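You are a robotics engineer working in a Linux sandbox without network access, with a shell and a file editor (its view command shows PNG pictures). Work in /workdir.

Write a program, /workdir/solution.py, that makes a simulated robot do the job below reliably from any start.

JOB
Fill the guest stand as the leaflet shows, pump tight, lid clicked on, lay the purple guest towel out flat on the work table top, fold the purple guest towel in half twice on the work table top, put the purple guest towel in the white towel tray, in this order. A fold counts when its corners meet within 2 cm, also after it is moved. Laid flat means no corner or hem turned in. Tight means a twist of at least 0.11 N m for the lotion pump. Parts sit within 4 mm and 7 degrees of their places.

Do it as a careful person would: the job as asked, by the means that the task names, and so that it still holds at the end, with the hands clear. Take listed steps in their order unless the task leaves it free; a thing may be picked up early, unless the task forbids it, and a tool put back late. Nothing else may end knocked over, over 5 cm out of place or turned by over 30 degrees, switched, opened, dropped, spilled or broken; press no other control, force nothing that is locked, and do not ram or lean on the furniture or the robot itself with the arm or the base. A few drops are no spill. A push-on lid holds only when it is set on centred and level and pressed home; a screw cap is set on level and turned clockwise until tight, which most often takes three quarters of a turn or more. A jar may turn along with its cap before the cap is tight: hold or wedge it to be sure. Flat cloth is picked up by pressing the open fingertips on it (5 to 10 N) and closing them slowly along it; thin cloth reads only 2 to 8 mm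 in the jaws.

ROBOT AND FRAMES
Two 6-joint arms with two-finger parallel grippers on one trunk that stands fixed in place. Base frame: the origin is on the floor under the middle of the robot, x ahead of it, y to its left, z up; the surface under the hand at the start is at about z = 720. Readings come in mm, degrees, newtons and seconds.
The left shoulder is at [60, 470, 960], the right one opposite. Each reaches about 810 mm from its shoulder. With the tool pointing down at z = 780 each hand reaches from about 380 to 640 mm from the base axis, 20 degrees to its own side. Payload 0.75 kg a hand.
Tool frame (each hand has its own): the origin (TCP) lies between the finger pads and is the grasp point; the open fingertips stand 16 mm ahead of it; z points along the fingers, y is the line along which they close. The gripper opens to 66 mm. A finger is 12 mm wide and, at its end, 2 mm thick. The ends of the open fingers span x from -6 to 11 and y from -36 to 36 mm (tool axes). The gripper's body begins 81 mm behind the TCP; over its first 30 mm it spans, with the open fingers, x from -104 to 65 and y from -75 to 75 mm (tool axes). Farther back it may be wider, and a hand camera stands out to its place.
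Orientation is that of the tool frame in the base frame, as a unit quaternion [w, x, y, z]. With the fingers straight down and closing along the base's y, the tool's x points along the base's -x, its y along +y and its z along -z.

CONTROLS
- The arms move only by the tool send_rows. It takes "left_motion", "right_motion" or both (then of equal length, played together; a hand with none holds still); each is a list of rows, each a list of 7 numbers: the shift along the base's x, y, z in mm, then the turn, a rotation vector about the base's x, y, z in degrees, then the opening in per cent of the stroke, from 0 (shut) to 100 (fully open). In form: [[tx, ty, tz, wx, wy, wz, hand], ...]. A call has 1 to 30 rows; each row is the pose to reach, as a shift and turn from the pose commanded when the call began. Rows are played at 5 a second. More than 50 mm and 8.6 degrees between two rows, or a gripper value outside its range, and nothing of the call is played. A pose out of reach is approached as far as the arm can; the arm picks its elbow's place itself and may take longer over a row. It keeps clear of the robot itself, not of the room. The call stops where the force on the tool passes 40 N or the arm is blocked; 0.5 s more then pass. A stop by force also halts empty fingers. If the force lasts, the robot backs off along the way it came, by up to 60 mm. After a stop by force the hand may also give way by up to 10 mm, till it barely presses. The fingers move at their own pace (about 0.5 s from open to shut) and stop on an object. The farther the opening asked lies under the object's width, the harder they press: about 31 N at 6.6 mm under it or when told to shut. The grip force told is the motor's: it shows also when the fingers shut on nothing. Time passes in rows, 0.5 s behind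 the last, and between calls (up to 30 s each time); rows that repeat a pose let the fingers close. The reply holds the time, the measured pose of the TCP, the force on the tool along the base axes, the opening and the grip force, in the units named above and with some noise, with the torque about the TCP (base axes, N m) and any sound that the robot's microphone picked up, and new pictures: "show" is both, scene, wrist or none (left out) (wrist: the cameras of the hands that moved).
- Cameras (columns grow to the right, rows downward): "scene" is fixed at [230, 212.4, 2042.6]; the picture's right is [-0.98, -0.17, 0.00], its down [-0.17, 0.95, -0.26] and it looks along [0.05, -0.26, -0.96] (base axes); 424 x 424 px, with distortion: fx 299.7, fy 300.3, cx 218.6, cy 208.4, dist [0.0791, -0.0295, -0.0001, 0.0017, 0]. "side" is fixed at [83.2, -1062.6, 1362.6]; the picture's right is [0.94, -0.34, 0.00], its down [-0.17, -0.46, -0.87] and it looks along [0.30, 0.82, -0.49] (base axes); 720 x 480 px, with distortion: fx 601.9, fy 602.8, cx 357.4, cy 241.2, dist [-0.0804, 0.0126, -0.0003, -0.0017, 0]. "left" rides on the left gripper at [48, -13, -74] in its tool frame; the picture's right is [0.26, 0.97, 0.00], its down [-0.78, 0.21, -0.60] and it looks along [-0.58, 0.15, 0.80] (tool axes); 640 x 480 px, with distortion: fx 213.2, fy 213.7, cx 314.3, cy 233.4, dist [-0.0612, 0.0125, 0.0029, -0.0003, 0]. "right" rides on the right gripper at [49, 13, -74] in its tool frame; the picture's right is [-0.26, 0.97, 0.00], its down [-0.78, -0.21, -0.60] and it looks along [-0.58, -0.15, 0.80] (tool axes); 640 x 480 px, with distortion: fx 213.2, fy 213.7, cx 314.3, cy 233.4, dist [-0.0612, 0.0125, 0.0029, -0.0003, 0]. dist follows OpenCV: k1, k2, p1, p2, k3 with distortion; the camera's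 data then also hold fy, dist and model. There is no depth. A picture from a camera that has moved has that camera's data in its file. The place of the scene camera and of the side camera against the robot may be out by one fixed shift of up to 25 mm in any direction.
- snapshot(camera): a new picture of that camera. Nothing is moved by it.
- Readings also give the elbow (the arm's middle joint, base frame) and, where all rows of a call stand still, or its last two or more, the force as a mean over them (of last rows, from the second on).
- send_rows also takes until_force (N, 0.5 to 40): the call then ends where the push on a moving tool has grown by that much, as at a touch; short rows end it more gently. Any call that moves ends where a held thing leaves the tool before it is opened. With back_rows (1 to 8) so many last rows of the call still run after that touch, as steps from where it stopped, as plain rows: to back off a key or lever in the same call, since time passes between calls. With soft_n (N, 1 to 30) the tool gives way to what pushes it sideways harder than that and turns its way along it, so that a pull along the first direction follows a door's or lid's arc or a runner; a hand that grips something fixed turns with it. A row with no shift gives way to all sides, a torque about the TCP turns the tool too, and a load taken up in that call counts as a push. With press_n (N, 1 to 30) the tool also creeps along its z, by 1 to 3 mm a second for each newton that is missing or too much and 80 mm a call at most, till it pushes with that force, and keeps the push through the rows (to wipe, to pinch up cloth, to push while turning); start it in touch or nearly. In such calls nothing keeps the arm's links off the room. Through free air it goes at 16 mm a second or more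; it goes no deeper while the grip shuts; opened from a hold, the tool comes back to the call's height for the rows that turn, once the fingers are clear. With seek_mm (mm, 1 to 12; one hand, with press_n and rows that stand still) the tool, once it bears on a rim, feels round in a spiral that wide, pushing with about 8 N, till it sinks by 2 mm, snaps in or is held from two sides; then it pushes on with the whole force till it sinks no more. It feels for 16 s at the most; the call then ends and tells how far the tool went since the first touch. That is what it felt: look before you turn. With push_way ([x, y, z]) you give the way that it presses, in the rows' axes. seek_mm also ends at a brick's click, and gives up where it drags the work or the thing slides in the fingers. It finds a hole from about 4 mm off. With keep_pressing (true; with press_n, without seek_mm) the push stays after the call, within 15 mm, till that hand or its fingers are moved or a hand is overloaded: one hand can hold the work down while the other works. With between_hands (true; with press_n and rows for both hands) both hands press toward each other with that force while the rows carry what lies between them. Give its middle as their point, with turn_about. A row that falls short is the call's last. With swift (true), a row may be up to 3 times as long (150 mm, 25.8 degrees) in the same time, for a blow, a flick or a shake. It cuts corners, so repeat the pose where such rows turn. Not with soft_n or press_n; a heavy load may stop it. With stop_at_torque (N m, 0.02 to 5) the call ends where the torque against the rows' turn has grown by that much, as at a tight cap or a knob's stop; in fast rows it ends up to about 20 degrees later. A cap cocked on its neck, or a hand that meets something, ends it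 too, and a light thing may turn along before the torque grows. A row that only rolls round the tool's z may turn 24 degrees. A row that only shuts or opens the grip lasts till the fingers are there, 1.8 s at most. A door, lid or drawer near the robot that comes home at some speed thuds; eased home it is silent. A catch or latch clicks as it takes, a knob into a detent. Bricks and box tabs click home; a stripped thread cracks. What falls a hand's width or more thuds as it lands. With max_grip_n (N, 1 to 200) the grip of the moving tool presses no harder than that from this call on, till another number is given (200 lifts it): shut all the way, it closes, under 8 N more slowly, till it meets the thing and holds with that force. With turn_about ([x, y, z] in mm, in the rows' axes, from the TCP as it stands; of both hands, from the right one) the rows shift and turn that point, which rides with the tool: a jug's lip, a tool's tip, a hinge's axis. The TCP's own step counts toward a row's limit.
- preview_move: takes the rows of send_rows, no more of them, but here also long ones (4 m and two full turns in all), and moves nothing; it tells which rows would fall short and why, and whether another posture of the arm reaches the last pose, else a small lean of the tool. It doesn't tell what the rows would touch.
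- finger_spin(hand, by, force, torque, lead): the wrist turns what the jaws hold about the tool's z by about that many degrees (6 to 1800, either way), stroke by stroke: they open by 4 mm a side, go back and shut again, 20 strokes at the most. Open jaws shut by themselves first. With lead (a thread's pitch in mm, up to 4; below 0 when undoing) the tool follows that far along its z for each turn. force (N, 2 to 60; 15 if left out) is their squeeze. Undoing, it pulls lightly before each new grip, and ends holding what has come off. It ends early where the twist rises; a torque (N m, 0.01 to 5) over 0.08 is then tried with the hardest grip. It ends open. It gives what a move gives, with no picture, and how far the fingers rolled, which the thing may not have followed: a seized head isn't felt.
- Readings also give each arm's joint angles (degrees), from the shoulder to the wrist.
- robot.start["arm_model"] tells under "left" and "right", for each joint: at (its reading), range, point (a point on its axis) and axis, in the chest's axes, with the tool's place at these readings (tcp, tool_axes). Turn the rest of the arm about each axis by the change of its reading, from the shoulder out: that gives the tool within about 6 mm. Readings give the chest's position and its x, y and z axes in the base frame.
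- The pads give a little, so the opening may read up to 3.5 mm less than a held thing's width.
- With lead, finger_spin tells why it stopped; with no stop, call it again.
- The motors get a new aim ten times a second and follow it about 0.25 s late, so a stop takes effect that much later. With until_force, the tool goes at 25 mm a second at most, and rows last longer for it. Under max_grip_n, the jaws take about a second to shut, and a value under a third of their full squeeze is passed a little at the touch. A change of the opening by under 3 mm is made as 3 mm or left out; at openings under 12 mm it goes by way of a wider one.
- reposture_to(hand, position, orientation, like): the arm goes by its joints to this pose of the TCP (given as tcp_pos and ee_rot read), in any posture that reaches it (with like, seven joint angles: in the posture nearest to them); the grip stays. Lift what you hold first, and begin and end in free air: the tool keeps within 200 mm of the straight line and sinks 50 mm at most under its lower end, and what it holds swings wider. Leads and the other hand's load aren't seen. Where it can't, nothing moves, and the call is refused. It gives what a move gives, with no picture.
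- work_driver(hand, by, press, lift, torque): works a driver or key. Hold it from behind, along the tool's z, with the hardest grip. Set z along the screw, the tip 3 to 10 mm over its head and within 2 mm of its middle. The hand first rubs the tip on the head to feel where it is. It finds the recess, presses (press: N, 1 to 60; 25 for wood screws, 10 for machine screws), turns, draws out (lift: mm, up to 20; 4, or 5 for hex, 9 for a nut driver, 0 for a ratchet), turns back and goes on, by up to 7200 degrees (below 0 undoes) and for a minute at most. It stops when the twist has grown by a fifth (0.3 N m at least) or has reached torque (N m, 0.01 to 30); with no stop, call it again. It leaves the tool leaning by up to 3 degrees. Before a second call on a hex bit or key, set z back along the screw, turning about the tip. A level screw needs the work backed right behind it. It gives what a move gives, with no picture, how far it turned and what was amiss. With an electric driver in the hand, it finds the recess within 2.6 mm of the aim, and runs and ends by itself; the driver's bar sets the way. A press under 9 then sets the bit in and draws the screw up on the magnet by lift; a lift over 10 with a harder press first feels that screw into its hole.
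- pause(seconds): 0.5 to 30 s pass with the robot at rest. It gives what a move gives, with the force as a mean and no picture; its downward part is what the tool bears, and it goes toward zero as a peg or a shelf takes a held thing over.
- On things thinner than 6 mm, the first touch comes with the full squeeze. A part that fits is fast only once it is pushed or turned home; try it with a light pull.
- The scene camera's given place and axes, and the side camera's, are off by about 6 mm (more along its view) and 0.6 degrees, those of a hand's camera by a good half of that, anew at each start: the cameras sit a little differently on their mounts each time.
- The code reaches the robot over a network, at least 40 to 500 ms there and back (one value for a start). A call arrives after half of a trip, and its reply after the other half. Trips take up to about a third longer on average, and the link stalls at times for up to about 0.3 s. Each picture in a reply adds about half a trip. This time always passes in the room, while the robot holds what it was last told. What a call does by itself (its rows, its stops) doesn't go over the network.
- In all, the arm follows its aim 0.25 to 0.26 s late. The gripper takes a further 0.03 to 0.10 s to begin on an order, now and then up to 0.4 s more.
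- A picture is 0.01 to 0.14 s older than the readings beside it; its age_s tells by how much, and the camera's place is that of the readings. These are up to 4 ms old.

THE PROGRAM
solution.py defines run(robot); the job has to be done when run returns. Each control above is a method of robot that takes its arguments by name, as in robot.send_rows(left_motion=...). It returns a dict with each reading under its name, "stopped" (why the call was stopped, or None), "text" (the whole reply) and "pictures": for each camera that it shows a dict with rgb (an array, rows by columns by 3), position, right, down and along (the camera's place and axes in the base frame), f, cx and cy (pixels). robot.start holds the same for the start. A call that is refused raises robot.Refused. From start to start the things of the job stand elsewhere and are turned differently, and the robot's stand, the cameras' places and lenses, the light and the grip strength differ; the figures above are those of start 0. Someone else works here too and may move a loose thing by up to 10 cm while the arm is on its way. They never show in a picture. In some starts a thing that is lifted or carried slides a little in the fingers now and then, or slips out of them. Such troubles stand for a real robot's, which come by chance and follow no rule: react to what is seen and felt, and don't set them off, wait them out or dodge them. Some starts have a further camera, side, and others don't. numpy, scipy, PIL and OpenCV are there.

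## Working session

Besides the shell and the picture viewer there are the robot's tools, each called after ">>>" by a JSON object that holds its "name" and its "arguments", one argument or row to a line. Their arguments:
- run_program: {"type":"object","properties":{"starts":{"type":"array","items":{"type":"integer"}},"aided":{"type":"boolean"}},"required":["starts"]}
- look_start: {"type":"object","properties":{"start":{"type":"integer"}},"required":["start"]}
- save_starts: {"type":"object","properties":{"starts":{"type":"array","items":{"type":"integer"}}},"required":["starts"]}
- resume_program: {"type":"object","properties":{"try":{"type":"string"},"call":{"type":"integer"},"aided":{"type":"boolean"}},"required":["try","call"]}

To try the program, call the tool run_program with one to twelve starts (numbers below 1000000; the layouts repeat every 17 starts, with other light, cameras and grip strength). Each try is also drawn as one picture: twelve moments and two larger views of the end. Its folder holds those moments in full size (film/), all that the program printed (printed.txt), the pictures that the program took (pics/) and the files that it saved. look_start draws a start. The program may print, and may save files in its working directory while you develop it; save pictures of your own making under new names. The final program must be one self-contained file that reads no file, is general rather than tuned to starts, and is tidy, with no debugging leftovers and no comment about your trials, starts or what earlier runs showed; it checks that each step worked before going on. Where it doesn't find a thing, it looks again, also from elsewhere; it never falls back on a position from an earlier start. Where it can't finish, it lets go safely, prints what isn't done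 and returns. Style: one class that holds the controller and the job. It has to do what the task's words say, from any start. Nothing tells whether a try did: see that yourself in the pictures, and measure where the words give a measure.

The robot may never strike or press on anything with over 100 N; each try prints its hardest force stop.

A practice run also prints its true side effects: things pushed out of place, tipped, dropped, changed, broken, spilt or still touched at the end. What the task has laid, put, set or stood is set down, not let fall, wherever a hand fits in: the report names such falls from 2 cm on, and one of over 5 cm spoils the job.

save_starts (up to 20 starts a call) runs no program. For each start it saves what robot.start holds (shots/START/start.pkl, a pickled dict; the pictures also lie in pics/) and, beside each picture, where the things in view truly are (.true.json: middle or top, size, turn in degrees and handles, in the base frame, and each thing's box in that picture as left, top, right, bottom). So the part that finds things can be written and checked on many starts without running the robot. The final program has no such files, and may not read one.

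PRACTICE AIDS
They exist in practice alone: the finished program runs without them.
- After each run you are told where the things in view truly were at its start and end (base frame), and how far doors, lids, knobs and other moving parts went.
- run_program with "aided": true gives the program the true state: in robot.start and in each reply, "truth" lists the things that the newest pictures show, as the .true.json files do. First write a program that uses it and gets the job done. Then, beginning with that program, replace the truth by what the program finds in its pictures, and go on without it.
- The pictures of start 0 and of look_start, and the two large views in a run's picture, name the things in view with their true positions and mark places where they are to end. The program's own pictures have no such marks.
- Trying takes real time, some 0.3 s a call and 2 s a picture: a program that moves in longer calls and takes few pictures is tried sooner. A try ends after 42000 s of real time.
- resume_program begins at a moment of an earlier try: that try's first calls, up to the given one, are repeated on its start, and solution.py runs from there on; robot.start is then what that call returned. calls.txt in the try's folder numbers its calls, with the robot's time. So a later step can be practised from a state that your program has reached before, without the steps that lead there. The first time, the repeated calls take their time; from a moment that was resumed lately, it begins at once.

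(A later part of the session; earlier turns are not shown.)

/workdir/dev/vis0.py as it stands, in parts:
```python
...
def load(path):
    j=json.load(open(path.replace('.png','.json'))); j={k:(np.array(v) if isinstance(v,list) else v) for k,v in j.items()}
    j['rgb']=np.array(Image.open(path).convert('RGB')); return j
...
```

```bash
cd /workdir/dev; cat stops.py t65.py sm.py; for s in 17 19; do echo "#### $s"; awk '/== find the towel tray/{f=1} f' ../runs/052_start$s/log.txt | cut -c1-230 | head -48; done
```

```text
import pickle,sys,numpy as np
for run in sys.argv[1:]:
    L=pickle.load(open(f'../runs/{run}/log.pkl','rb'))
    for k,l in enumerate(L['log']):
        r=l['reply']
        if r.get('stopped') and 'torque' not in r['stopped']: print(run,k+1,r['stopped'][:170],[ (np.round(r[h+'_tcp_pos']).tolist(),r[h+'_force']) for h in('left','right') if h+'_motion' in l['args']])
import pickle,sys,numpy as np
np.set_printoptions(suppress=True,precision=0,linewidth=200)
for a in sys.argv[1:]:
    run,lo,hi=a.split(':'); L=pickle.load(open(f'../runs/{run}/log.pkl','rb')); print(a)
    for k in range(int(lo),int(hi)+1):
        l=L['log'][k-1]; r=l['reply']
        for h in('left','right'):
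            if h+'_motion' in l['args']:
                m=l['args'][h+'_motion']; print(k,h[0],len(m),np.array(m[-1]),'->',np.array(r[h+'_tcp_pos']),np.array(r[h+'_joint angles'])[[0,1,3,4,5,6]],[x[:10]+x[48:150] for x in r['text'].split('\n') if ('reach' in x or 'stop' in x) and h in x][:1] or '')
import sys,re,glob,json,numpy as np
for d in sorted(glob.glob('../runs/%s_*'%sys.argv[1])):
    out=[]; f2=False
    try: lines=open(d+'/log.txt').read().split('\n')
    except: continue
    for l in lines:
        m=re.search(r'\) (\[\[.*\]\]) (\S+) (\S+) gap',l); c=np.array(json.loads(m.group(1))) if m else None; w=l.split() or ['']
        n=re.search(r'\((\d+)\) \[\[',l); n=n and n.group(1)
        if w[0]=='taut':
            top=np.argsort(-c[:,2])[:2]; top=sorted(top,key=lambda k:-c[k,1]); out.append('lay%d%d%s'%(*top,''.join('r' if (int(x.strip('[],'))>0)==(i==0) else '.' for i,x in enumerate(w[1:3]))))
        elif w[0]=='length': out[-1]+=':%.0f'%float(w[1])
        elif w[0]=='seen': last=c; out.append('%s@%s'%(m.group(2),n))
        elif w[0]=='closed' and float(w[1])<1.5: out.append('MISS')
        elif w[0]=='STOP': out.append('STOP'+w[1]+' '+(re.search(r'\(row \d+: ([^;]*)',l) or re.search(r'\): ([^;]*)',l) or re.search('()',l)).group(1))
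        elif w[0]=='strip' and len(last):
            l_=np.argsort(-last[:,1]); P=[sorted(p,key=lambda k:last[k,2]) for p in (l_[:2],l_[2:])]; out.append('\n   FOLD1 top-bottom L%s R%s size %s'%(*[(last[p[1]]-last[p[0]]).tolist() for p in P],l[8:]))
        elif w[0]=='folded': out.append('len %.0f'%float(w[1]))
        elif w[0] in('FOLDED','TRAY','OVER'): out.append('\n   %s@%s spread %s rel(2nd,3rd,top) %s'%(w[0],n,w[2],(c[[P[1][1],P[0][1],P[0][0]]]-c[P[1][0]]).tolist()))
        elif 'Error' in w[0] or 'Trouble' in w[0] or 'Slipped' in w[0] or w[0]=='NOTE': out.append(l[:150])
    print(d.split('/')[-1],' '.join(out))
#### 17
== find the towel tray (220) 451.2
== lay the towel out and fold it twice (222) 458.0
outline 0.3 [([343, -183], 83, 4), ([580, -41], 74, 7), ([391, 24], 121, 9), ([350, 21], 23, 4)]
seen 226 (226) [[344, 19, 724], [419, -93, 723], [344, -180, 723], [556, -42, 723]] 0.3 778.0 gap 65.9 65.9
  pressed left -32 0 [ 1.9 -1.2  4. ] [-5.2, 8.4, 17.8]
  closed 2.4
  pressed right 43 24 [ 0.1 -0.8  3.5] [-7.4, -7.7, 19.8]
  closed 3.5
  span 240 18.3 2.2 3.2
  span 255 12.4 2.2 3.2
  span 270 12.1 2.2 3.2
  STOP 243 stopped in row 5 (right hand): the held thing left the tool; the commanded pose is now the measured one ['stopped in row 5 (right hand): the held thing left the tool; the commanded pose is now the measured one']
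outline 0.19 [([376, -17], 126, 7), ([516, 39], 90, 4), ([490, 122], 94, 4), ([450, 128], 122, 16), ([424, 146], 97, 8)]
seen 253 (253) [[444, -40, 753], [489, 16, 734], [480, 87, 723], [449, 61, 753]] 0.19 789.0 gap 65.9 64.0
  pressed left -90 0 [ 3.5 -5.8 13.1] [-0.6, -0.9, 25.1]
  closed 2.4
  STOP 265 stopped in row 5 (left hand): the force on the tool passed its limit at 40 N (the readings are from after the stop) (hand on the other arm); the commanded pose is now the measured one ['stops so far: 1, the hardest at 4
  STOP 267 stopped in row 5 (left hand): the force on the tool passed its limit at 40 N (the readings are from after the stop) (hand on the other arm); the commanded pose is now the measured one ['stops so far: 2, the hardest at 4
  STOP 269 stopped in row 4 (left hand): the force on the tool passed its limit at 40 N (the readings are from after the stop) (hand on the other arm); the commanded pose is now the measured one ['stops so far: 3, the hardest at 4
  STOP 271 stopped in row 5 (left hand): the force on the tool passed its limit at 40 N (the readings are from after the stop) (hand on the other arm); the commanded pose is now the measured one ['left hand out of reach, approache
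  STOP 273 None ['left hand out of reach, approached as far as the arm can: row 2 (row 2: joint 5 at its end (1 is at the shoulder); short by 10.0 mm and 0.0 degrees)', 'stops so far: 4, the hardest at 40 N']
  STOP 274 None ['left hand out of reach, approached as far as the arm can: row 2 (row 2: joint 5 at its end (1 is at the shoulder); short by 13.0 mm and 0.0 degrees)', 'stops so far: 4, the hardest at 40 N']
  STOP 275 None ['left hand out of reach, approached as far as the arm can: row 2 (row 2: joint 5 at its end (1 is at the shoulder); short by 30.0 mm and 1.0 degrees)', 'stops so far: 4, the hardest at 40 N']
  STOP 276 None ['left hand out of reach, approached as far as the arm can: row 2 (row 2: joint 5 at its end (1 is at the shoulder); short by 14.0 mm and 0.0 degrees)', 'stops so far: 4, the hardest at 40 N']
  STOP 277 None ['left hand out of reach, approached as far as the arm can: row 2 (row 2: joint 5 at its end (1 is at the shoulder); short by 17.0 mm and 1.0 degrees)', 'stops so far: 4, the hardest at 40 N']
  STOP 278 None ['left hand out of reach, approached as far as the arm can: row 2 (row 2: joint 5 at its end (1 is at the shoulder); short by 14.0 mm and 0.0 degrees)', 'stops so far: 4, the hardest at 40 N']
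  STOP 279 None ['left hand out of reach, approached as far as the arm can: row 2 (row 2: joint 5 at its end (1 is at the shoulder); short by 18.0 mm and 1.0 degrees)', 'stops so far: 4, the hardest at 40 N']
  STOP 280 None ['left hand out of reach, approached as far as the arm can: row 2 (row 2: joint 5 at its end (1 is at the shoulder); short by 15.0 mm and 0.0 degrees)', 'stops so far: 4, the hardest at 40 N']
  STOP 281 None ['left hand out of reach, approached as far as the arm can: row 2 (row 2: joint 5 at its end (1 is at the shoulder); short by 18.0 mm and 1.0 degrees)', 'stops so far: 4, the hardest at 40 N']
  STOP 282 None ['left hand out of reach, approached as far as the arm can: row 2 (row 2: joint 5 at its end (1 is at the shoulder); short by 12.0 mm and 1.0 degrees)', 'stops so far: 4, the hardest at 40 N']
  STOP 283 None ['left hand out of reach, approached as far as the arm can: row 2 (row 2: joint 5 at its end (1 is at the shoulder); short by 19.0 mm and 1.0 degrees)', 'stops so far: 4, the hardest at 40 N']
  STOP 284 None ['left hand out of reach, approached as far as the arm can: row 2 (row 2: joint 5 at its end (1 is at the shoulder); short by 12.0 mm and 1.0 degrees)', 'stops so far: 4, the hardest at 40 N']
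  STOP 285 None ['left hand out of reach, approached as far as the arm can: row 2 (row 2: joint 5 at its end (1 is at the shoulder); short by 19.0 mm and 1.0 degrees)', 'stops so far: 4, the hardest at 40 N']
  STOP 286 None ['left hand out of reach, approached as far as the arm can: row 2 (row 2: joint 5 at its end (1 is at the shoulder); short by 12.0 mm and 1.0 degrees)', 'stops so far: 4, the hardest at 40 N']
  STOP 287 None ['left hand out of reach, approached as far as the arm can: row 2 (row 2: joint 5 at its end (1 is at the shoulder); short by 19.0 mm and 1.0 degrees)', 'stops so far: 4, the hardest at 40 N']
  STOP 288 None ['left hand out of reach, approached as far as the arm can: row 2 (row 2: joint 5 at its end (1 is at the shoulder); short by 12.0 mm and 1.0 degrees)', 'stops so far: 4, the hardest at 40 N']
  STOP 289 None ['left hand out of reach, approached as far as the arm can: row 2 (row 2: joint 5 at its end (1 is at the shoulder); short by 20.0 mm and 1.0 degrees)', 'stops so far: 4, the hardest at 40 N']
  STOP 290 None ['left hand out of reach, approached as far as the arm can: row 2 (row 2: joint 5 at its end (1 is at the shoulder); short by 12.0 mm and 1.0 degrees)', 'stops so far: 4, the hardest at 40 N']
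  STOP 291 None ['left hand out of reach, approached as far as the arm can: row 1 (row 1: joint 5 at its end (1 is at the shoulder); short by 3.0 mm and 1.0 degrees)', 'stops so far: 4, the hardest at 40 N']
  STOP 292 None ['left hand out of reach, approached as far as the arm can: row 2 (row 2: joint 5 at its end (1 is at the shoulder); short by 12.0 mm and 1.0 degrees)', 'stops so far: 4, the hardest at 40 N']
  STOP 293 None ['left hand out of reach, approached as far as the arm can: row 1 (row 1: joint 5 at its end (1 is at the shoulder); short by 3.0 mm and 1.0 degrees)', 'stops so far: 4, the hardest at 40 N']
  STOP 294 None ['left hand out of reach, approached as far as the arm can: row 2 (row 2: joint 5 at its end (1 is at the shoulder); short by 13.0 mm and 1.0 degrees)', 'stops so far: 4, the hardest at 40 N']
  STOP 295 None ['left hand out of reach, approached as far as the arm can: row 1 (row 1: joint 5 at its end (1 is at the shoulder); short by 3.0 mm and 1.0 degrees)', 'stops so far: 4, the hardest at 40 N']
  STOP 296 None ['left hand out of reach, approached as far as the arm can: row 2 (row 2: joint 5 at its end (1 is at the shoulder); short by 13.0 mm and 1.0 degrees)', 'stops so far: 4, the hardest at 40 N']
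  STOP 297 None ['left hand out of reach, approached as far as the arm can: row 1 (row 1: joint 5 at its end (1 is at the shoulder); short by 3.0 mm and 1.0 degrees)', 'stops so far: 4, the hardest at 40 N']
  STOP 298 None ['left hand out of reach, approached as far as the arm can: row 2 (row 2: joint 5 at its end (1 is at the shoulder); short by 13.0 mm and 1.0 degrees)', 'stops so far: 4, the hardest at 40 N']
  STOP 299 None ['left hand out of reach, approached as far as the arm can: row 1 (row 1: joint 5 at its end (1 is at the shoulder); short by 3.0 mm and 1.0 degrees)', 'stops so far: 4, the hardest at 40 N']
  STOP 300 None ['left hand out of reach, approached as far as the arm can: row 2 (row 2: joint 5 at its end (1 is at the shoulder); short by 13.0 mm and 1.0 degrees)', 'stops so far: 4, the hardest at 40 N']
#### 19
== find the towel tray (285) 636.9
== lay the towel out and fold it twice (287) 644.0
outline 0.29 [([350, -228], 84, 4), ([589, -100], 73, 8), ([365, -26], 33, 4)]
seen 291 (291) [[344, -31, 724], [419, -143, 723], [344, -230, 723], [556, -92, 723]] 0.3 778.0 gap 66.1 64.4
  pressed left -22 8 [1.1 0.  4.7] [-3.4, 4.8, 19.1]
  closed 2.3
  STOP 302 None ['right hand out of reach, approached as far as the arm can: row 3 (row 3: the arm would meet the other arm; short by 3.0 mm and 0.0 degrees)']
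  STOP 303 None ['right hand out of reach, approached as far as the arm can: row 1 (row 1: the arm would meet the other arm; short by 14.0 mm and 2.0 degrees)']
  STOP 304 None ['right hand out of reach, approached as far as the arm can: row 1 (row 1: the arm would meet the other arm; short by 7.0 mm and 0.0 degrees)']
  pressed right -15 24 [ 3.4 -0.6 13.1] [2.2, 4.2, 1.6]
  closed 2.7
  span 240 16.2 2.3 2.7
  span 255 14.6 2.3 2.9
  span 270 15.3 2.3 2.9
  span 285 8.5 2.3 3.1
taut [-50, -50] 279 313 (313) [[405, 16, 1056], [424, -30, 761], [389, -299, 781], [418, -234, 1025]] 0.09 1084.0 gap 2.3 3.1
  length 304.18965595152315
outline 0.94 [([555, -313], 88, 2), ([612, -41], 94, 3), ([271, 26], 89, 3)]
seen 324 (324) [[249, 17, 723], [595, -25, 723], [555, -300, 724], [320, -202, 732]] 0.94 749.0 gap 63.7 66.1
  pressed left -12 8 [ 1.9 -4.1  5.7] [-0.1, 1.4, 16.4]
  closed 3.1
  pressed right 17 40 [2.5 0.5 4.6] [3.6, 4.8, 9.9]
  closed 3.4
  span 305 15.7 2.9 3.2
  span 320 9.4 3.1 3.2
taut [-50, -50] 317 341 (341) [[404, 36, 1052], [417, -296, 1055], [457, -295, 818], [412, 48, 812]] 0.13 1070.0 gap 3.1 3.2
  length 341.1504414039522
outline 0.95 [([264, -294], 82, 1), ([531, -318], 90, 2), ([550, 40], 90, 2), ([283, 43], 90, 2)]
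seen 351 (351) [[258, 35, 725], [264, -297, 737], [531, -307, 723], [526, 51, 727]] 0.95 737.0 gap 66.1 66.1
  pressed left -84 28 [ 4.4 -3.4 10.2] [3.3, -2.6, 16.8]
  STOP 356 stopped in row 6 (left hand): the held thing left the tool; the commanded pose is now the measured one ['stopped in row 6 (left hand): the held thing left the tool; the commanded pose is now the measured one']
  closed 3.4
  pressed right 84 0 [1.8 1.2 0.7] [0.0, 0.6, 14.5]
  closed 4.0
  span 302 15.6 3.2 4.0
  span 317 12.8 3.2 4.0
  span 332 14.9 3.2 4.0
  span 347 7.5 3.4 4.1
taut [-50, 50] 337 369 (369) [[386, 46, 806], [396, -307, 819], [405, -305, 1057], [409, 44, 1052]] 0.12 1073.0 gap 3.4 4.1
  length 361.8719393909094
outline 0.99 [([257, -294], 88, 3), ([534, -303], 84, 3), ([535, 57], 89, 3), ([262, 57], 92, 3)]
seen 379 (379) [[513, 66, 723], [533, -292, 723], [256, -301, 730], [238, 43, 726]] 1.0 731.0 gap 64.1 66.1
  sides [360.1 273.6 351.  277.1]
  pressed left -82 16 [ 4.4 -3.9  8.7] [1.8, -1.1, 17.6]
  closed 3.6
  pressed right 90 0 [ 3.7 -0.5  0.9] [-3.3, -1.7, 14.9]
  closed 1.3
top [[258.0, 49.0], [277.0, -301.0]] 393 (393) [[422, 37, 821], [447, -298, 826], [279, -303, 730], [272, 52, 726]] 0.67 826.0 gap 3.6 1.3
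```

```bash
cd /workdir/dev; python t65.py 052_start17:254:276 052_start19:298:305 052_start21:238:246 052_start32:205:213 | cut -c1-250; python - <<'E'
import pickle,numpy as np
L=pickle.load(open('../runs/052_start17/log.pkl','rb'))
m=L['start']['arm_model']
for h in m: print(h,m[h]['range'],m[h]['point'],m[h]['axis'],m[h]['at'])
E
```

```text
052_start17:254:276
254 r 11 [ -76. -190.  -46.   -8.   -1.   48.  100.] -> [ 378. -244.  965.] [ 33.   9.  97.   4.  75. -14.] 
255 l 17 [ 148. -253. -172.    2.   -1.  -96.  100.] -> [478. 111. 808.] [ 41.  50.  60.  -1.  70. -58.] 
256 l 8 [ -1. -20. -64.  -0.   1.   6.  61.] -> [478.  90. 747.] [ 43.  59.  54.  -1.  67. -50.] 
257 l 3 [ 1. -0. -1. -0. -0.  0. 61.] -> [478.  89. 746.] [ 43.  59.  54.  -1.  66. -50.] 
258 l 3 [-0.  2. -2.  1. -0. -0. 61.] -> [478.  90. 748.] [ 43.  59.  55.  -2.  66. -50.] 
259 l 12 [ -5.   5. -28.   0.   0.  -0.  61.] -> [480.  87. 744.] [ 43.  58.  57.  -2.  63. -50.] 
260 l 10 [0. 0. 0. 0. 0. 0. 0.] -> [479.  85. 744.] [ 43.  58.  57.  -2.  62. -50.] 
261 l 6 [  7. -12.  48.  -2.  -2.  -1.   0.] -> [479.  88. 760.] [ 43.  56.  57.  -2.  64. -50.] 
262 r 13 [  21.  234. -145.   12.  -13.  -15.  100.] -> [397. -14. 813.] [55. 42. 77. -4. 45. 25.] 
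263 l 4 [ 0.  0.  0.  0.  0.  0. 68.] -> [479.  88. 760.] [ 43.  56.  57.  -2.  64. -50.] 
264 l 6 [-2.  5. 78.  0.  0.  0. 68.] -> [473.  98. 808.] [ 43.  52.  56.  -2.  73. -50.] 
265 l 20 [-140.  263.  171.   -2.   -1.   91.  100.] -> [475. 105. 844.] [ 42.  52.  49.  -3.  84. -50.] ['stopped inool passed its limit at 40 N (the readings are from after the stop) (hand on the other arm); the comma']
266 l 5 [ -1.   1.  40.  -0.  -0.   0. 100.] -> [468. 112. 857.] [ 42.  52.  47.  -3.  89. -50.] 
267 l 20 [-133.  247.  123.   -3.   -9.   90.  100.] -> [468. 119. 896.] [ 42.  54.  36.  -4. 102. -49.] ['stopped inool passed its limit at 40 N (the readings are from after the stop) (hand on the other arm); the comma']
268 l 5 [ -3.   2.  39.  -0.   0.   0. 100.] -> [466. 123. 922.] [ 42.  55.  30.  -5. 108. -50.] 
269 l 21 [-128.  234.   58.   -4.  -14.   88.  100.] -> [455. 132. 927.] [ 42.  55.  29.  -5. 113. -49.] ['stopped inool passed its limit at 40 N (the readings are from after the stop) (hand on the other arm); the comma']
270 l 5 [ -6.   8.  38.   0.  -0.  -1. 100.] -> [451. 139. 939.] [ 42.  55.  26.  -6. 117. -50.] 
271 l 21 [-112.  218.   43.   -5.  -21.   87.  100.] -> [440. 149. 968.] [ 42.  55.  21.  -7. 126. -50.] ['left hand  arm can: row 4 (row 4: joint 5 at its end (1 is at the shoulder); short by 17.0 mm and 1.0 degrees)']
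272 l 5 [-18.  14.  29.  -1.  -0.   0. 100.] -> [424. 164. 980.] [ 42.  47.  36.  -7. 122. -48.] 
273 l 23 [-85. 193.   3.  -5. -27.  84. 100.] -> [420. 164. 998.] [ 43.  47.  32.  -7. 125. -48.] ['left hand  arm can: row 2 (row 2: joint 5 at its end (1 is at the shoulder); short by 10.0 mm and 0.0 degrees)']
274 l 5 [ -9.   8.  35.  -0.   0.  -0. 100.] -> [420. 164. 999.] [ 43.  47.  32.  -7. 125. -48.] ['left hand  arm can: row 2 (row 2: joint 5 at its end (1 is at the shoulder); short by 13.0 mm and 0.0 degrees)']
275 l 23 [-80. 191. -16.  -6. -27.  83. 100.] -> [418. 166. 999.] [ 43.  46.  33.  -7. 125. -48.] ['left hand  arm can: row 2 (row 2: joint 5 at its end (1 is at the shoulder); short by 30.0 mm and 1.0 degrees)']
276 l 5 [-10.   6.  34.  -0.   0.   1. 100.] -> [418. 167. 999.] [ 43.  46.  33.  -7. 126. -48.] ['left hand  arm can: row 2 (row 2: joint 5 at its end (1 is at the shoulder); short by 14.0 mm and 0.0 degrees)']
052_start19:298:305
298 l 10 [0. 0. 0. 0. 0. 0. 0.] -> [373. -28. 737.] [60. 61. 53. -8. 60. 44.] 
299 l 6 [10. -0. 42. -1. -1.  1.  0.] -> [373. -27. 756.] [60. 59. 54. -8. 62. 44.] 
300 r 11 [  45.  146. -147.   12.  -12.  -26.  100.] -> [562. -96. 814.] [38. 57. 45. -4. 63. 14.] 
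301 r 11 [  1.   5. -57.   3.  -8. -39.  61.] -> [562. -92. 757.] [ 43.  64.  45. -23.  59.  66.] 
302 r 5 [-1. -5. -6. -1. -0. -0. 61.] -> [563. -96. 752.] [ 43.  64.  46. -24.  58.  67.] ['right hande arm can: row 3 (row 3: the arm would meet the other arm; short by 3.0 mm and 0.0 degrees)']
303 r 3 [-4.  0. -2. -1.  0.  0. 61.] -> [562. -96. 751.] [ 43.  64.  46. -24.  58.  67.] ['right hande arm can: row 1 (row 1: the arm would meet the other arm; short by 14.0 mm and 2.0 degrees)']
304 r 12 [-10.  -5. -33.  -1.   0.   0.  61.] -> [562. -96. 751.] [ 43.  64.  46. -24.  58.  67.] ['right hande arm can: row 1 (row 1: the arm would meet the other arm; short by 7.0 mm and 0.0 degrees)']
305 r 10 [0. 0. 0. 0. 0. 0. 0.] -> [561. -98. 748.] [ 43.  64.  46. -24.  58.  67.] 
052_start21:238:246
238 r 16 [  4. -10.   9.   6.   2. -91.  45.] -> [ 499. -462.  929.] [ 1. 18. 91.  1. 70.  2.] 
239 r 18 [-247.  -10. -135.  -20.  -17.  -99.   94.] -> [ 252. -472.  804.] [ 22.   6. 148. -32.  45. 150.] 
240 r 5 [  3.  -1. -21.  -1.   0.   0.  94.] -> [ 253. -472.  784.] [ 23.  12. 148. -36.  42. 156.] 
241 r 7 [ -0.  -0. -28.   0.   0.  -0.  94.] -> [ 253. -473.  755.] [ 23.  19. 147. -41.  37. 163.] 
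242 r 6 [ 0.  0.  0.  0.  0.  0. 52.] -> [ 253. -473.  755.] [ 23.  19. 147. -41.  37. 163.] 
243 r 28 [162.  31.  41.  -4.  -4. 151.  52.] -> [ 359. -462.  812.] [   3.    3.  151. -123.    3.  126.] ["right hande arm can: row 19 (row 19: the arm can't take that pose from this posture; short by 16.0 mm and 7.0 de"]
244 r 5 [ 7. -3. 46. -1. -3. -0. 52.] -> [ 368. -464.  855.] [  3.  -7. 149. -22.   8.  24.] 
245 r 6 [ 0. -1. 21. -0. -0. -0. 52.] -> [ 369. -466.  876.] [  3. -11. 148. -14.  13.  16.] 
246 r 16 [ -85.   63. -110.   -1.    3.   89.   52.] -> [ 283. -402.  769.] [  -7.   16.  148.   58.   34. -149.] 
052_start32:205:213
205 r 16 [  3.  -5.  11.   2.  -0. -92.  45.] -> [ 499. -465.  930.] [ 1. 20. 88.  0. 74.  2.] 
206 r 15 [-232.    3. -132.  -21.  -25.  -78.   94.] -> [ 270. -462.  807.] [ 29.   7. 148. -42.  45. 145.] 
207 r 5 [ -5.   0. -19.  -0.   1.  -0.  94.] -> [ 264. -462.  788.] [ 30.  12. 149. -45.  42. 150.] 
208 r 7 [  1.  -0. -27.  -0.  -0.   0.  94.] -> [ 266. -462.  761.] [ 30.  19. 148. -52.  37. 158.] 
209 r 6 [ 0.  0.  0.  0.  0.  0. 52.] -> [ 266. -463.  761.] [ 30.  19. 148. -52.  37. 159.] 
210 r 26 [169.  26.  41.  -3.  -3. 132.  52.] -> [ 382. -449.  822.] [   4.    3.  150. -175.    7.  175.] ['right hande arm can: row 17 (row 17: joint 4, 6 at its end (1 is at the shoulder); short by 10.0 mm and 7.0 degr']
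211 r 5 [-1.  3. 42.  1. -0.  0. 52.] -> [ 384. -451.  839.] [   4.   -1.  149. -169.    2.  168.] ["right hande arm can: row 2 (row 2: the arm can't take that pose from this posture; short by 4.0 mm and 0.0 degre"]
212 r 6 [-0.  3. 21.  1. -0.  0. 52.] -> [ 388. -452.  851.] [   3.   -3.  148. -164.    0.  163.] ["right hande arm can: row 3 (row 3: the arm can't take that pose from this posture; short by 9.0 mm and 1.0 degre"]
213 r 14 [-85.  62. -92. -10.   6.  74.  52.] -> [ 382. -454.  845.] [   2.   -2.  148. -164.   -1.  159.] ["right hande arm can: row 2 (row 2: the arm can't take that pose from this posture; short by 7.0 mm and 4.0 degre"]
left [[-175.0, 175.0], [-104.0, 70.0], [0.0, 0.0], [2.0, 178.0], [-175.0, 175.0], [-105.0, 126.0], [-175.0, 175.0]] [[60.0, 470.0, -48.0], [60.0, 470.0, 0.0], [60.0, 470.0, 0.0], [164.2, 236.5, 167.8], [245.7, 53.9, 172.0], [286.4, -37.4, 174.1], [285.3, -35.7, 69.4]] [[0.0, 0.0, -1.0], [0.9132, 0.4075, 0.0], [0.0, 0.0, 0.0], [0.9132, 0.4075, 0.0], [-0.4074, 0.913, -0.021], [0.9132, 0.4074, -0.0028], [0.0102, -0.0162, 0.9998]] [65.95, 45.5, 0.01, 43.3, 0.16, 92.29, 65.53]
right [[-175.0, 175.0], [-104.0, 70.0], [0.0, 0.0], [2.0, 178.0], [-175.0, 175.0], [-105.0, 126.0], [-175.0, 175.0]] [[60.0, -470.0, -48.1], [60.0, -470.0, 0.0], [60.0, -470.0, 0.0], [-12.3, -490.8, 296.5], [178.1, -436.1, 268.5], [273.2, -408.7, 254.5], [271.7, -408.9, 149.8]] [[0.0, 0.0, 1.0], [-0.2762, 0.9611, 0.0], [0.0, 0.0, 0.0], [-0.2762, 0.9611, 0.0], [0.9516, 0.2735, -0.1398], [-0.2759, 0.9612, 0.0026], [-0.0149, -0.0016, -0.9999]] [16.04, -25.46, 0.0, 123.5, 0.15, 82.81, 15.93]
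```

```bash
cd /workdir/dev; sed -i 's/elif w\[0\]==.STOP.: out.append(\(.*\))$/elif w[0]=="STOP": out.append("S" if sum("STOP" in o or o=="S" for o in out[-2:])==2 else \1)/' sm.py; python sm.py 052 | sed 's/\( S\)\{3,\}/ S*/g' | cut -c1-700
```

```text
052_start17 STOP201 it sank and bears again, or is held from two sides 0.3@226 STOP243 the held thing left the tool 0.19@253 STOP265 the force on the tool passed its limit at 40 N (the readings are from after the stop) (hand on the other arm) STOP267 the force on the tool passed its limit at 40 N (the readings are from after the stop) (hand on the other arm) S* NOTE the towel would not lie flat 300 STOP301 joint 5 at its end (1 is at the shoulder) STOP302 joint 5 at its end (1 is at the shoulder) S* NOTE the towel would not lie flat 340 STOP341 joint 5 at its end (1 is at the shoulder) STOP342 joint 5 at its end (1 is at the shoulder) S* 0.19@362 lay03..:259 0.55@388 lay10..:399 0.37@421 lay
052_start19 STOP120 the torque grew by the amount asked STOP124 the torque grew by the amount asked S S 0.3@291 STOP302 the arm would meet the other arm STOP303 the arm would meet the other arm S lay03.r:304 0.94@324 lay01.r:341 0.95@351 STOP356 the held thing left the tool lay32..:362 1.0@379 MISS 0.51@403 
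   FOLD1 top-bottom L[3, 0, 13] R[3, 3, 6] size [362. 136.] 0.95 NOTE aside [-0.  0.] 7.4 NOTE h 122 short 8 NOTE h 127 short 6 NOTE h 133 short 13 NOTE h 142 short 14 NOTE h 152 short 9 STOP425 the arm can't take that pose from this posture STOP426 the arm can't take that pose from this posture NOTE an arm was stopped: the way is out of reach 426 0.31@430 
   FOLD1 top-bottom L[26, -83, 13] R[3, 3, 6] size [224.2 153.7] 0.82 0.31@434 lay31..:295 0.49@464 STOP474 the held thing left the tool lay01..:266 0.43@489 STOP499 the arm would meet the other arm lay03.r:233 0.78@515 lay10..:322 0.91@549 0.92@563 lay10..:290 0.82@588 STOP592 joint 2 at its end (1 is at the shoulder) STOP597 the arm would meet the other arm S* NOTE the towel would not lie flat 626 STOP627 the arm would meet the other arm STOP628 the arm would meet the other arm NOTE the left arm was stopped: the way is out of reach 628 STOP629 the arm would meet the other arm STOP630 the arm would meet the other arm NOTE given up the left arm was stopped: the way is out of reach STOP631 th
052_start21 STOP243 the arm can't take that pose from this posture NOTE the right arm was stopped: the way is out of reach 244 STOP257 joint 4 at its end (1 is at the shoulder) NOTE the right arm was stopped: the way is out of reach 258 STOP267 joint 4, 6 at its end (1 is at the shoulder) NOTE the right arm was stopped: the way is out of reach 268 STOP269 joint 4, 6 at its end (1 is at the shoulder) NOTE given up the right arm was stopped: the way is out of reach STOP272 joint 4, 6 at its end (1 is at the shoulder)
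052_start22 STOP140 the torque grew by the amount asked STOP145 the torque grew by the amount asked S* 0.3@342 lay32r.:322 0.9@374 lay01..:365 0.97@403 lay01..:370 0.96@432 0.5@456 
   FOLD1 top-bottom L[1, -5, 20] R[-4, 8, 10] size [373.4 140.3] 0.91 NOTE aside [0. 0.] 7.0 NOTE h 122 short 4 NOTE h 124 short 3 len 182 
   FOLDED@474 spread 22.0 rel(2nd,3rd,top) [[-5, 8, 5], [9, -9, 10], [12, 5, 21]] 
   TRAY@485 spread 21.0 rel(2nd,3rd,top) [[0, 7, 5], [4, -14, 10], [10, 5, 23]] 0.26@487 NOTE stowed [187.9 147.5] [ 85.2 108.2 720. ]
052_start23 STOP124 the held thing left the tool NOTE the pump could not be gripped 162 NOTE the pump could not be gripped 182 NOTE the pump could not be gripped 209 NOTE given up the pump could not be gripped
052_start27 STOP112 the torque grew by the amount asked STOP116 the torque grew by the amount asked S NOTE the dish has tipped in the fingers 224 NOTE the lid could not be picked up 277 NOTE the lid could not be picked up 293 STOP305 the force on the tool changed by as much as was asked NOTE the lid could not be picked up 315 NOTE given up the lid could not be picked up
052_start29 STOP101 the torque grew by the amount asked STOP106 the force on the tool passed its limit at 40 N (the readings are from after the stop) S* 0.3@296 STOP308 the held thing left the tool lay03.r:318 0.83@327 lay01.r:354 0.85@358 STOP368 the held thing left the tool lay32..:376 0.97@386 MISS STOP403 the held thing left the tool lay01..:381 0.96@423 lay32..:381 0.88@456 lay32..:329 0.92@483 lay01..:380 0.91@517 MISS STOP538 the held thing left the tool MISS lay32..:384 0.98@566 0.51@591 
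   FOLD1 top-bottom L[4, -6, 9] R[-27, 2, 13] size [366.4 146. ] 0.9 NOTE aside [-0.  0.] 6.5 NOTE h 122 short 6 NOTE h 134 short 8 NOTE h 143 short 8 NOTE h 157 short 4 STOP613 the arm can't take that pose from this posture len 187 
   FOLDED@618 spread 28.0 rel(2nd,3rd,top) [[-26, 7, 14], [-9, -13, 12], [1, -2, 18]] 
   TRAY@631 spread 29.0 rel(2nd,3rd,top) [[-26, 8, 13], [-7, -14, 12], [-1, -1, 18]] 0.29@635 NOTE stowed [185.6 160.3] [ 93.6  98.7 720. ]
052_start30 STOP115 the torque grew by the amount asked STOP120 the torque grew by the amount asked S* NOTE the pump could not be gripped 185 NOTE the pump could not be gripped 213 NOTE the pump could not be gripped 244 NOTE given up the pump could not be gripped
052_start32 STOP107 the torque grew by the amount asked STOP112 the torque grew by the amount asked S* NOTE the right arm was stopped: the way is out of reach 211 STOP212 the arm can't take that pose from this posture STOP213 the arm can't take that pose from this posture NOTE given up the right arm was stopped: the way is out of reach STOP219 the force on the tool passed its limit at 40 N (the readings are from after the stop) STOP223 joint 4 at its end (1 is at the shoulder)
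052_start33 STOP112 the torque grew by the amount asked STOP117 the torque grew by the amount asked S S 0.3@276 lay02..:401 0.49@311 STOP317 the held thing left the tool MISS STOP323 the held thing left the tool lay32..:363 0.94@348 lay01..:359 0.89@377 lay01..:354 0.96@406 lay32..:362 0.91@436 lay32..:370 0.99@467 STOP479 the held thing left the tool 0.51@493 
   FOLD1 top-bottom L[-15, -18, 5] R[-54, 18, 7] size [361.8 156.9] 0.85 NOTE the first fold came out crooked 493 0.51@496 
   FOLD1 top-bottom L[-15, -18, 5] R[-54, 18, 7] size [363.3 157.7] 0.85 0.51@499 STOP511 the held thing left the tool lay02..:356 0.51@528 lay02..:356 0.46@557 STOP562 the held thing left the tool lay32..:348 0.47@585 STOP591 the held thing left the tool STOP596 the held thing left the tool lay32..:361 0.56@615 MISS MISS STOP637 the held thing left the tool MISS 0.57@643 lay32..:358 0.57@674 lay01..:348 0.97@704 MISS 0.51@730 
   FOLD1 top-bottom L[10, -3, 10] R[-11, 8, 14] size [365.  140.7] 0.94 NOTE aside [-0.  0.] 6.8 NOTE h 130 short -4 len 191 
   FOLDED@747 spread 41.0 rel(2nd,3rd,top) [[-13, 7, 10], [14, -24, 3], [1, -5, 19]] NOTE the second fold came out crooked 747 0.28@750 
   FOLD1 top-bottom L[-13, 7, 10] R[-13, 19, 16] size [196.8 159.5] 0.88 0.28@752 lay03..:246 0.76@782 STOP789 the held thing left the tool MISS lay10..:317 0.88@818 lay23.. STOP839 the held thing left the tool 0.28@848 0.42@866 lay10..:288 0.81@893 lay21r.:308 0.83@924 STOP929 the held thing left the tool 0.84@938 STOP944 the held thing left the tool 0.84@953 0.84@960 0.85@976 0.85@990 0.85@1006 0.86@1022 0.86@1038 0.87@1052 0.87@1059 0.87@1066 0.87@1082 0.87@1089 STOP1105 the arm is stretched lay20..:337 NOTE the towel would not lie flat 1113 0.46@1117 
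   FOLD1 top-bottom L[-36, 159, 10] R[-248, -100, 6] size [400.5 217. ] 0.47 0.46@1121 lay23..:317 0.86@1150 STOP1157 the held thing left the tool lay10..:335 0.94@1180 STOP1193 the held thing left the tool lay23.. STOP1202 the force on the tool passed its limit at 47 N (the readings are from after the stop):341 0.94@1210 lay10.. STOP1234 the force on the tool passed its limit at 48 N (the readings are from after the stop):350 0.97@1241 NOTE given up a corner of the towel could not be taken
```

```bash
cd /workdir/dev; for s in 23 30; do echo "#### $s"; awk '/== screw the pump/{f=1} f' ../runs/052_start$s/log.txt | sed 's/the commanded pose is now the measured one//; s/stopped in row//; s/(the readings are from after the stop)//' | cut -c1-200 | head -$([ $s = 23 ] && echo 42 || echo 62) | grep -v "^    press" ; done
```

```text
#### 23
== screw the pump tight (74) 155.9
  pump seen 0.6 [-0.8 -0.8 38.7] TRUE pump [35. 69. 48.] tilt 0 yaw 97.0 TRUE flask [30. 69. 10.] tilt 0 yaw -58.0
  pump seen 0.87 [-0.5 -0.5 37.2] TRUE pump [35. 69. 48.] tilt 0 yaw 97.0 TRUE flask [30. 69. 10.] tilt 0 yaw -58.0
  head 16.5 [-1.3 -1.1 87.2]
  turn 125 [ 1.  -0.8 36.4] [-5.7, -1.4, 10.5] 0.09 False
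  turn 75 [ 0.  -1.3 35.9] [-4.1, -1.6, 9.9] 0.1 False
  turn 26 [-1.2 -0.7 35.3] [-2.8, -1.3, 10.3] 0.07 False
  turn -24 [-0.6 -0.2 34.9] [1.3, 0.9, 12.0] 0.0 False
  turn -73 [-0.3  0.3 34.2] [-7.3, -2.1, 11.6] 0.04 False
  turn -123 [ 0.5  0.7 33.8] [5.8, 1.7, 12.9] -0.02 False
  turn -142 [ 0.8  0.3 33.4] [8.0, 2.6, 11.5] 0.01 False
  pump seen 0.7 [-2.   0.6 36.5] TRUE pump [32. 75. 45.] tilt 0 yaw 141.0 TRUE flask [29. 71. 10.] tilt 0 yaw -61.0
  pump seen 0.75 [-1.9  0.6 37. ] TRUE pump [32. 75. 45.] tilt 0 yaw 141.0 TRUE flask [29. 71. 10.] tilt 0 yaw -61.0
  pump seen 0.75 [-1.2  0.8 36. ] TRUE pump [32. 75. 45.] tilt 0 yaw 141.0 TRUE flask [29. 71. 10.] tilt 0 yaw -61.0
  head 16.5 [-1.5 -0.4 84.3]
  turn 25 [ 0.3  0.6 35.4] [-5.7, -2.9, 19.2] 0.0 False
  turn -24 [ 0.5  0.4 35. ] [2.8, 0.2, 20.9] 0.05 False
  turn -74 [ 0.8  1.1 34.5] [2.0, -0.2, 20.5] 0.06 False
  turn -124 [ 1.6  1.5 33.9] [-2.7, -0.8, 19.5] 0.0 False
  turn -142 [ 2.   1.6 33.6] [0.9, -0.9, 19.4] -0.03 False
  pump seen 0.42 [-0.1  0.5 34. ] TRUE pump [25. 71. 43.] tilt 0 yaw -88.0 TRUE flask [30. 70. 10.] tilt 0 yaw -69.0
  pump seen 0.49 [ 0.1  0.7 33.7] TRUE pump [25. 71. 43.] tilt 0 yaw -88.0 TRUE flask [30. 70. 10.] tilt 0 yaw -69.0
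  pump seen 0.87 [-0.8  0.1 33.8] TRUE pump [25. 71. 43.] tilt 0 yaw -88.0 TRUE flask [30. 70. 10.] tilt 0 yaw -69.0
  head 16.5 [ 0.2  0.3 86.5]
  turn 125 [ 1.6 -1.2 29.3] [-3.4, -1.6, 20.2] 0.1 False
  turn 76 [ 1.1 -4.5 29. ] [-5.6, -3.6, 18.1] 0.19 False
  turn 28 [-4.  -2.4 28.6] [-8.4, -2.6, 22.7] 0.25 False
  STOP 124  10 (right hand): the held thing left the tool;  ['stopped in row 10 (right hand): the held thing left the tool; the commanded pose is now the measured one']
  turn -20 [-4.   6.3 32. ] [-1.7, -0.1, 3.1] 0.01 True
  turn -69 [ 7.4 -2.6 34.3] [-9.1, -1.0, 21.9] -0.01 False
  turn -118 [ 2.  -5.4 20.4] [3.1, 2.3, 12.2] 0.04 False
  turn -141 [-4.6 11.2 12.6] [3.2, 2.8, 18.5] 0.07 False
  pump seen 0.09 [-0.5  0.1 15.4] TRUE pump [45. 71. 43.] tilt 16 yaw -174.0 TRUE flask [38. 67.  8.] tilt 16 yaw -116.0
#### 30
== screw the pump tight (65) 138.3
  pump seen 0.29 [-2.1  0.8 37.9] TRUE pump [34. 71. 49.] tilt 0 yaw 91.0 TRUE flask [29. 71. 10.] tilt 0 yaw 152.0
  pump seen 0.66 [-1.1  0.1 40.1] TRUE pump [34. 71. 49.] tilt 0 yaw 91.0 TRUE flask [29. 71. 10.] tilt 0 yaw 152.0
  head 16.5 [-1.6 -0.3 90.6]
  turn 116 [ 0.7 -1.7 38.4] [-3.6, -1.2, 6.9] 0.01 False
  turn 66 [-1.1 -1.4 37.8] [-3.3, -1.9, 7.4] 0.06 False
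  turn 17 [-2.1 -0.1 37.5] [-5.8, -1.5, 8.0] 0.03 False
  turn -32 [-0.8  1.9 37.1] [-4.2, -0.5, 9.8] 0.03 False
  turn -82 [ 0.9  3.1 36.4] [0.6, 1.5, 8.7] 0.0 False
  turn -131 [ 2.8  2.6 36.2] [5.6, 2.1, 8.8] -0.04 False
  turn -150 [ 3.3  1.9 36.1] [6.6, 1.6, 9.4] 0.0 False
  pump seen 0.64 [-0.9  0.5 38.9] TRUE pump [34. 75. 46.] tilt 0 yaw 135.0 TRUE flask [31. 71. 10.] tilt 0 yaw 147.0
  pump seen 0.71 [-0.9  0.4 40.1] TRUE pump [34. 75. 46.] tilt 0 yaw 135.0 TRUE flask [31. 71. 10.] tilt 0 yaw 147.0
  pump seen 0.78 [ 0.2  0.4 37.7] TRUE pump [34. 75. 46.] tilt 0 yaw 135.0 TRUE flask [31. 71. 10.] tilt 0 yaw 147.0
  head 16.5 [ 0.7 -0.5 89.1]
  turn 20 [ 2.1  1.2 35.8] [-6.3, -0.1, 17.9] 0.07 False
  turn -30 [ 2.3  2.  34.9] [-7.5, -1.3, 18.2] 0.06 False
  turn -79 [ 3.2  2.8 34.4] [-0.5, -0.7, 20.9] 0.04 False
  turn -129 [ 4.3  2.8 33.8] [-0.7, 0.8, 19.6] 0.04 False
  turn -150 [ 4.9  2.9 33.6] [-1.3, 0.1, 17.8] 0.1 False
  pump seen 0.57 [-0.5  0.7 33.4] TRUE pump [25. 71. 44.] tilt 0 yaw -87.0 TRUE flask [31. 71. 10.] tilt 0 yaw 145.0
  pump seen 0.53 [-0.4  0.7 32.8] TRUE pump [25. 71. 44.] tilt 0 yaw -87.0 TRUE flask [31. 71. 10.] tilt 0 yaw 145.0
  pump seen 0.76 [-1.3  1.1 32.5] TRUE pump [25. 71. 44.] tilt 0 yaw -87.0 TRUE flask [31. 71. 10.] tilt 0 yaw 145.0
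  head 16.2 [-2.   1.2 83.4]
  turn 116 [ 1.8  1.7 32.4] [-0.8, -1.5, 17.5] 0.1 False
  turn 66 [ 1.5  1.5 32.1] [-0.3, -1.3, 15.3] 0.08 False
  STOP 115  10 (right hand): the torque grew by the amount asked;  ['stopped in row 10 (right hand): the torque grew by the amount asked; the commanded pose is now the measured one']
  turn 21 [ 2.1  0.7 31.6] [-1.5, -0.1, 5.0] -0.07 True
  STOP 120  5 (right hand): the torque grew by the amount asked;  ['stopped in row 5 (right hand): the torque grew by the amount asked; the commanded pose is now the measured one']
  turn 4 [ 2.1 -0.8 31.8] [-1.2, 0.5, 4.5] -0.02 True
  STOP 125  7 (right hand): the torque grew by the amount asked;  ['stopped in row 7 (right hand): the torque grew by the amount asked; the commanded pose is now the measured one']
  turn -24 [ 2.6 -0.8 31.7] [-3.4, 0.3, 4.7] -0.12 True
  pump seen 0.8 [-0.8  0.2 33.5] TRUE pump [35. 70. 43.] tilt 0 yaw 85.0 TRUE flask [30. 71. 10.] tilt 0 yaw 100.0
== turn the nozzle to the front (128) 282.3
  pump seen 0.79 [-0.2 -0.1 32.9] TRUE pump [35. 70. 43.] tilt 0 yaw 85.0 TRUE flask [30. 71. 10.] tilt 0 yaw 100.0
  nozzle off 256.5628761986819
  pump seen 0.74 [-0.1 -0.1 32.9] TRUE pump [35. 70. 43.] tilt 0 yaw 85.0 TRUE flask [30. 71. 10.] tilt 0 yaw 100.0
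  pump seen 0.69 [-1.4  0.3 33.7] TRUE pump [35. 70. 43.] tilt 0 yaw 85.0 TRUE flask [30. 71. 10.] tilt 0 yaw 100.0
  head 26.4 [ 8.7  0.1 95.9]
  STOP 140  5 (right hand): the force on the tool passed its limit at 41 N ;  ['stops so far: 1, the hardest at 41 N', 'stopped in row 5 (right hand): the force on the tool passed its limit at 41 N (t
  head 24.8 [ 7.2  0.9 96.5]
  head 24.1 [ 3.   1.2 96.3]
  STOP 153  4 (right hand): the force on the tool passed its limit at 44 N ;  ['stops so far: 2, the hardest at 44 N', 'stopped in row 4 (right hand): the force on the tool passed its limit at 44 N (t
  head 16.2 [ 0.9  1.1 97.7]
  pump seen 0.34 [ 0.2 -0.1 40. ] TRUE pump [25. 71. 43.] tilt 0 yaw -97.0 TRUE flask [30. 70. 10.] tilt 0 yaw -82.0
  nozzle off -7.390427601737855
  pump seen 0.39 [ 0.7 -0.3 39.1] TRUE pump [25. 71. 43.] tilt 0 yaw -97.0 TRUE flask [30. 70. 10.] tilt 0 yaw -82.0
  pump seen 0.18 [ 0.2 -0.1 39.3] TRUE pump [25. 71. 43.] tilt 0 yaw -97.0 TRUE flask [30. 70. 10.] tilt 0 yaw -82.0
  head 0.0 [-11.9 -14.7  90.3]
  STOP 173  5 (right hand): the force on the tool passed its limit at 40 N ;  ['stops so far: 3, the hardest at 44 N', 'stopped in row 5 (right hand): the force on the tool passed its limit at 40 N (t
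```

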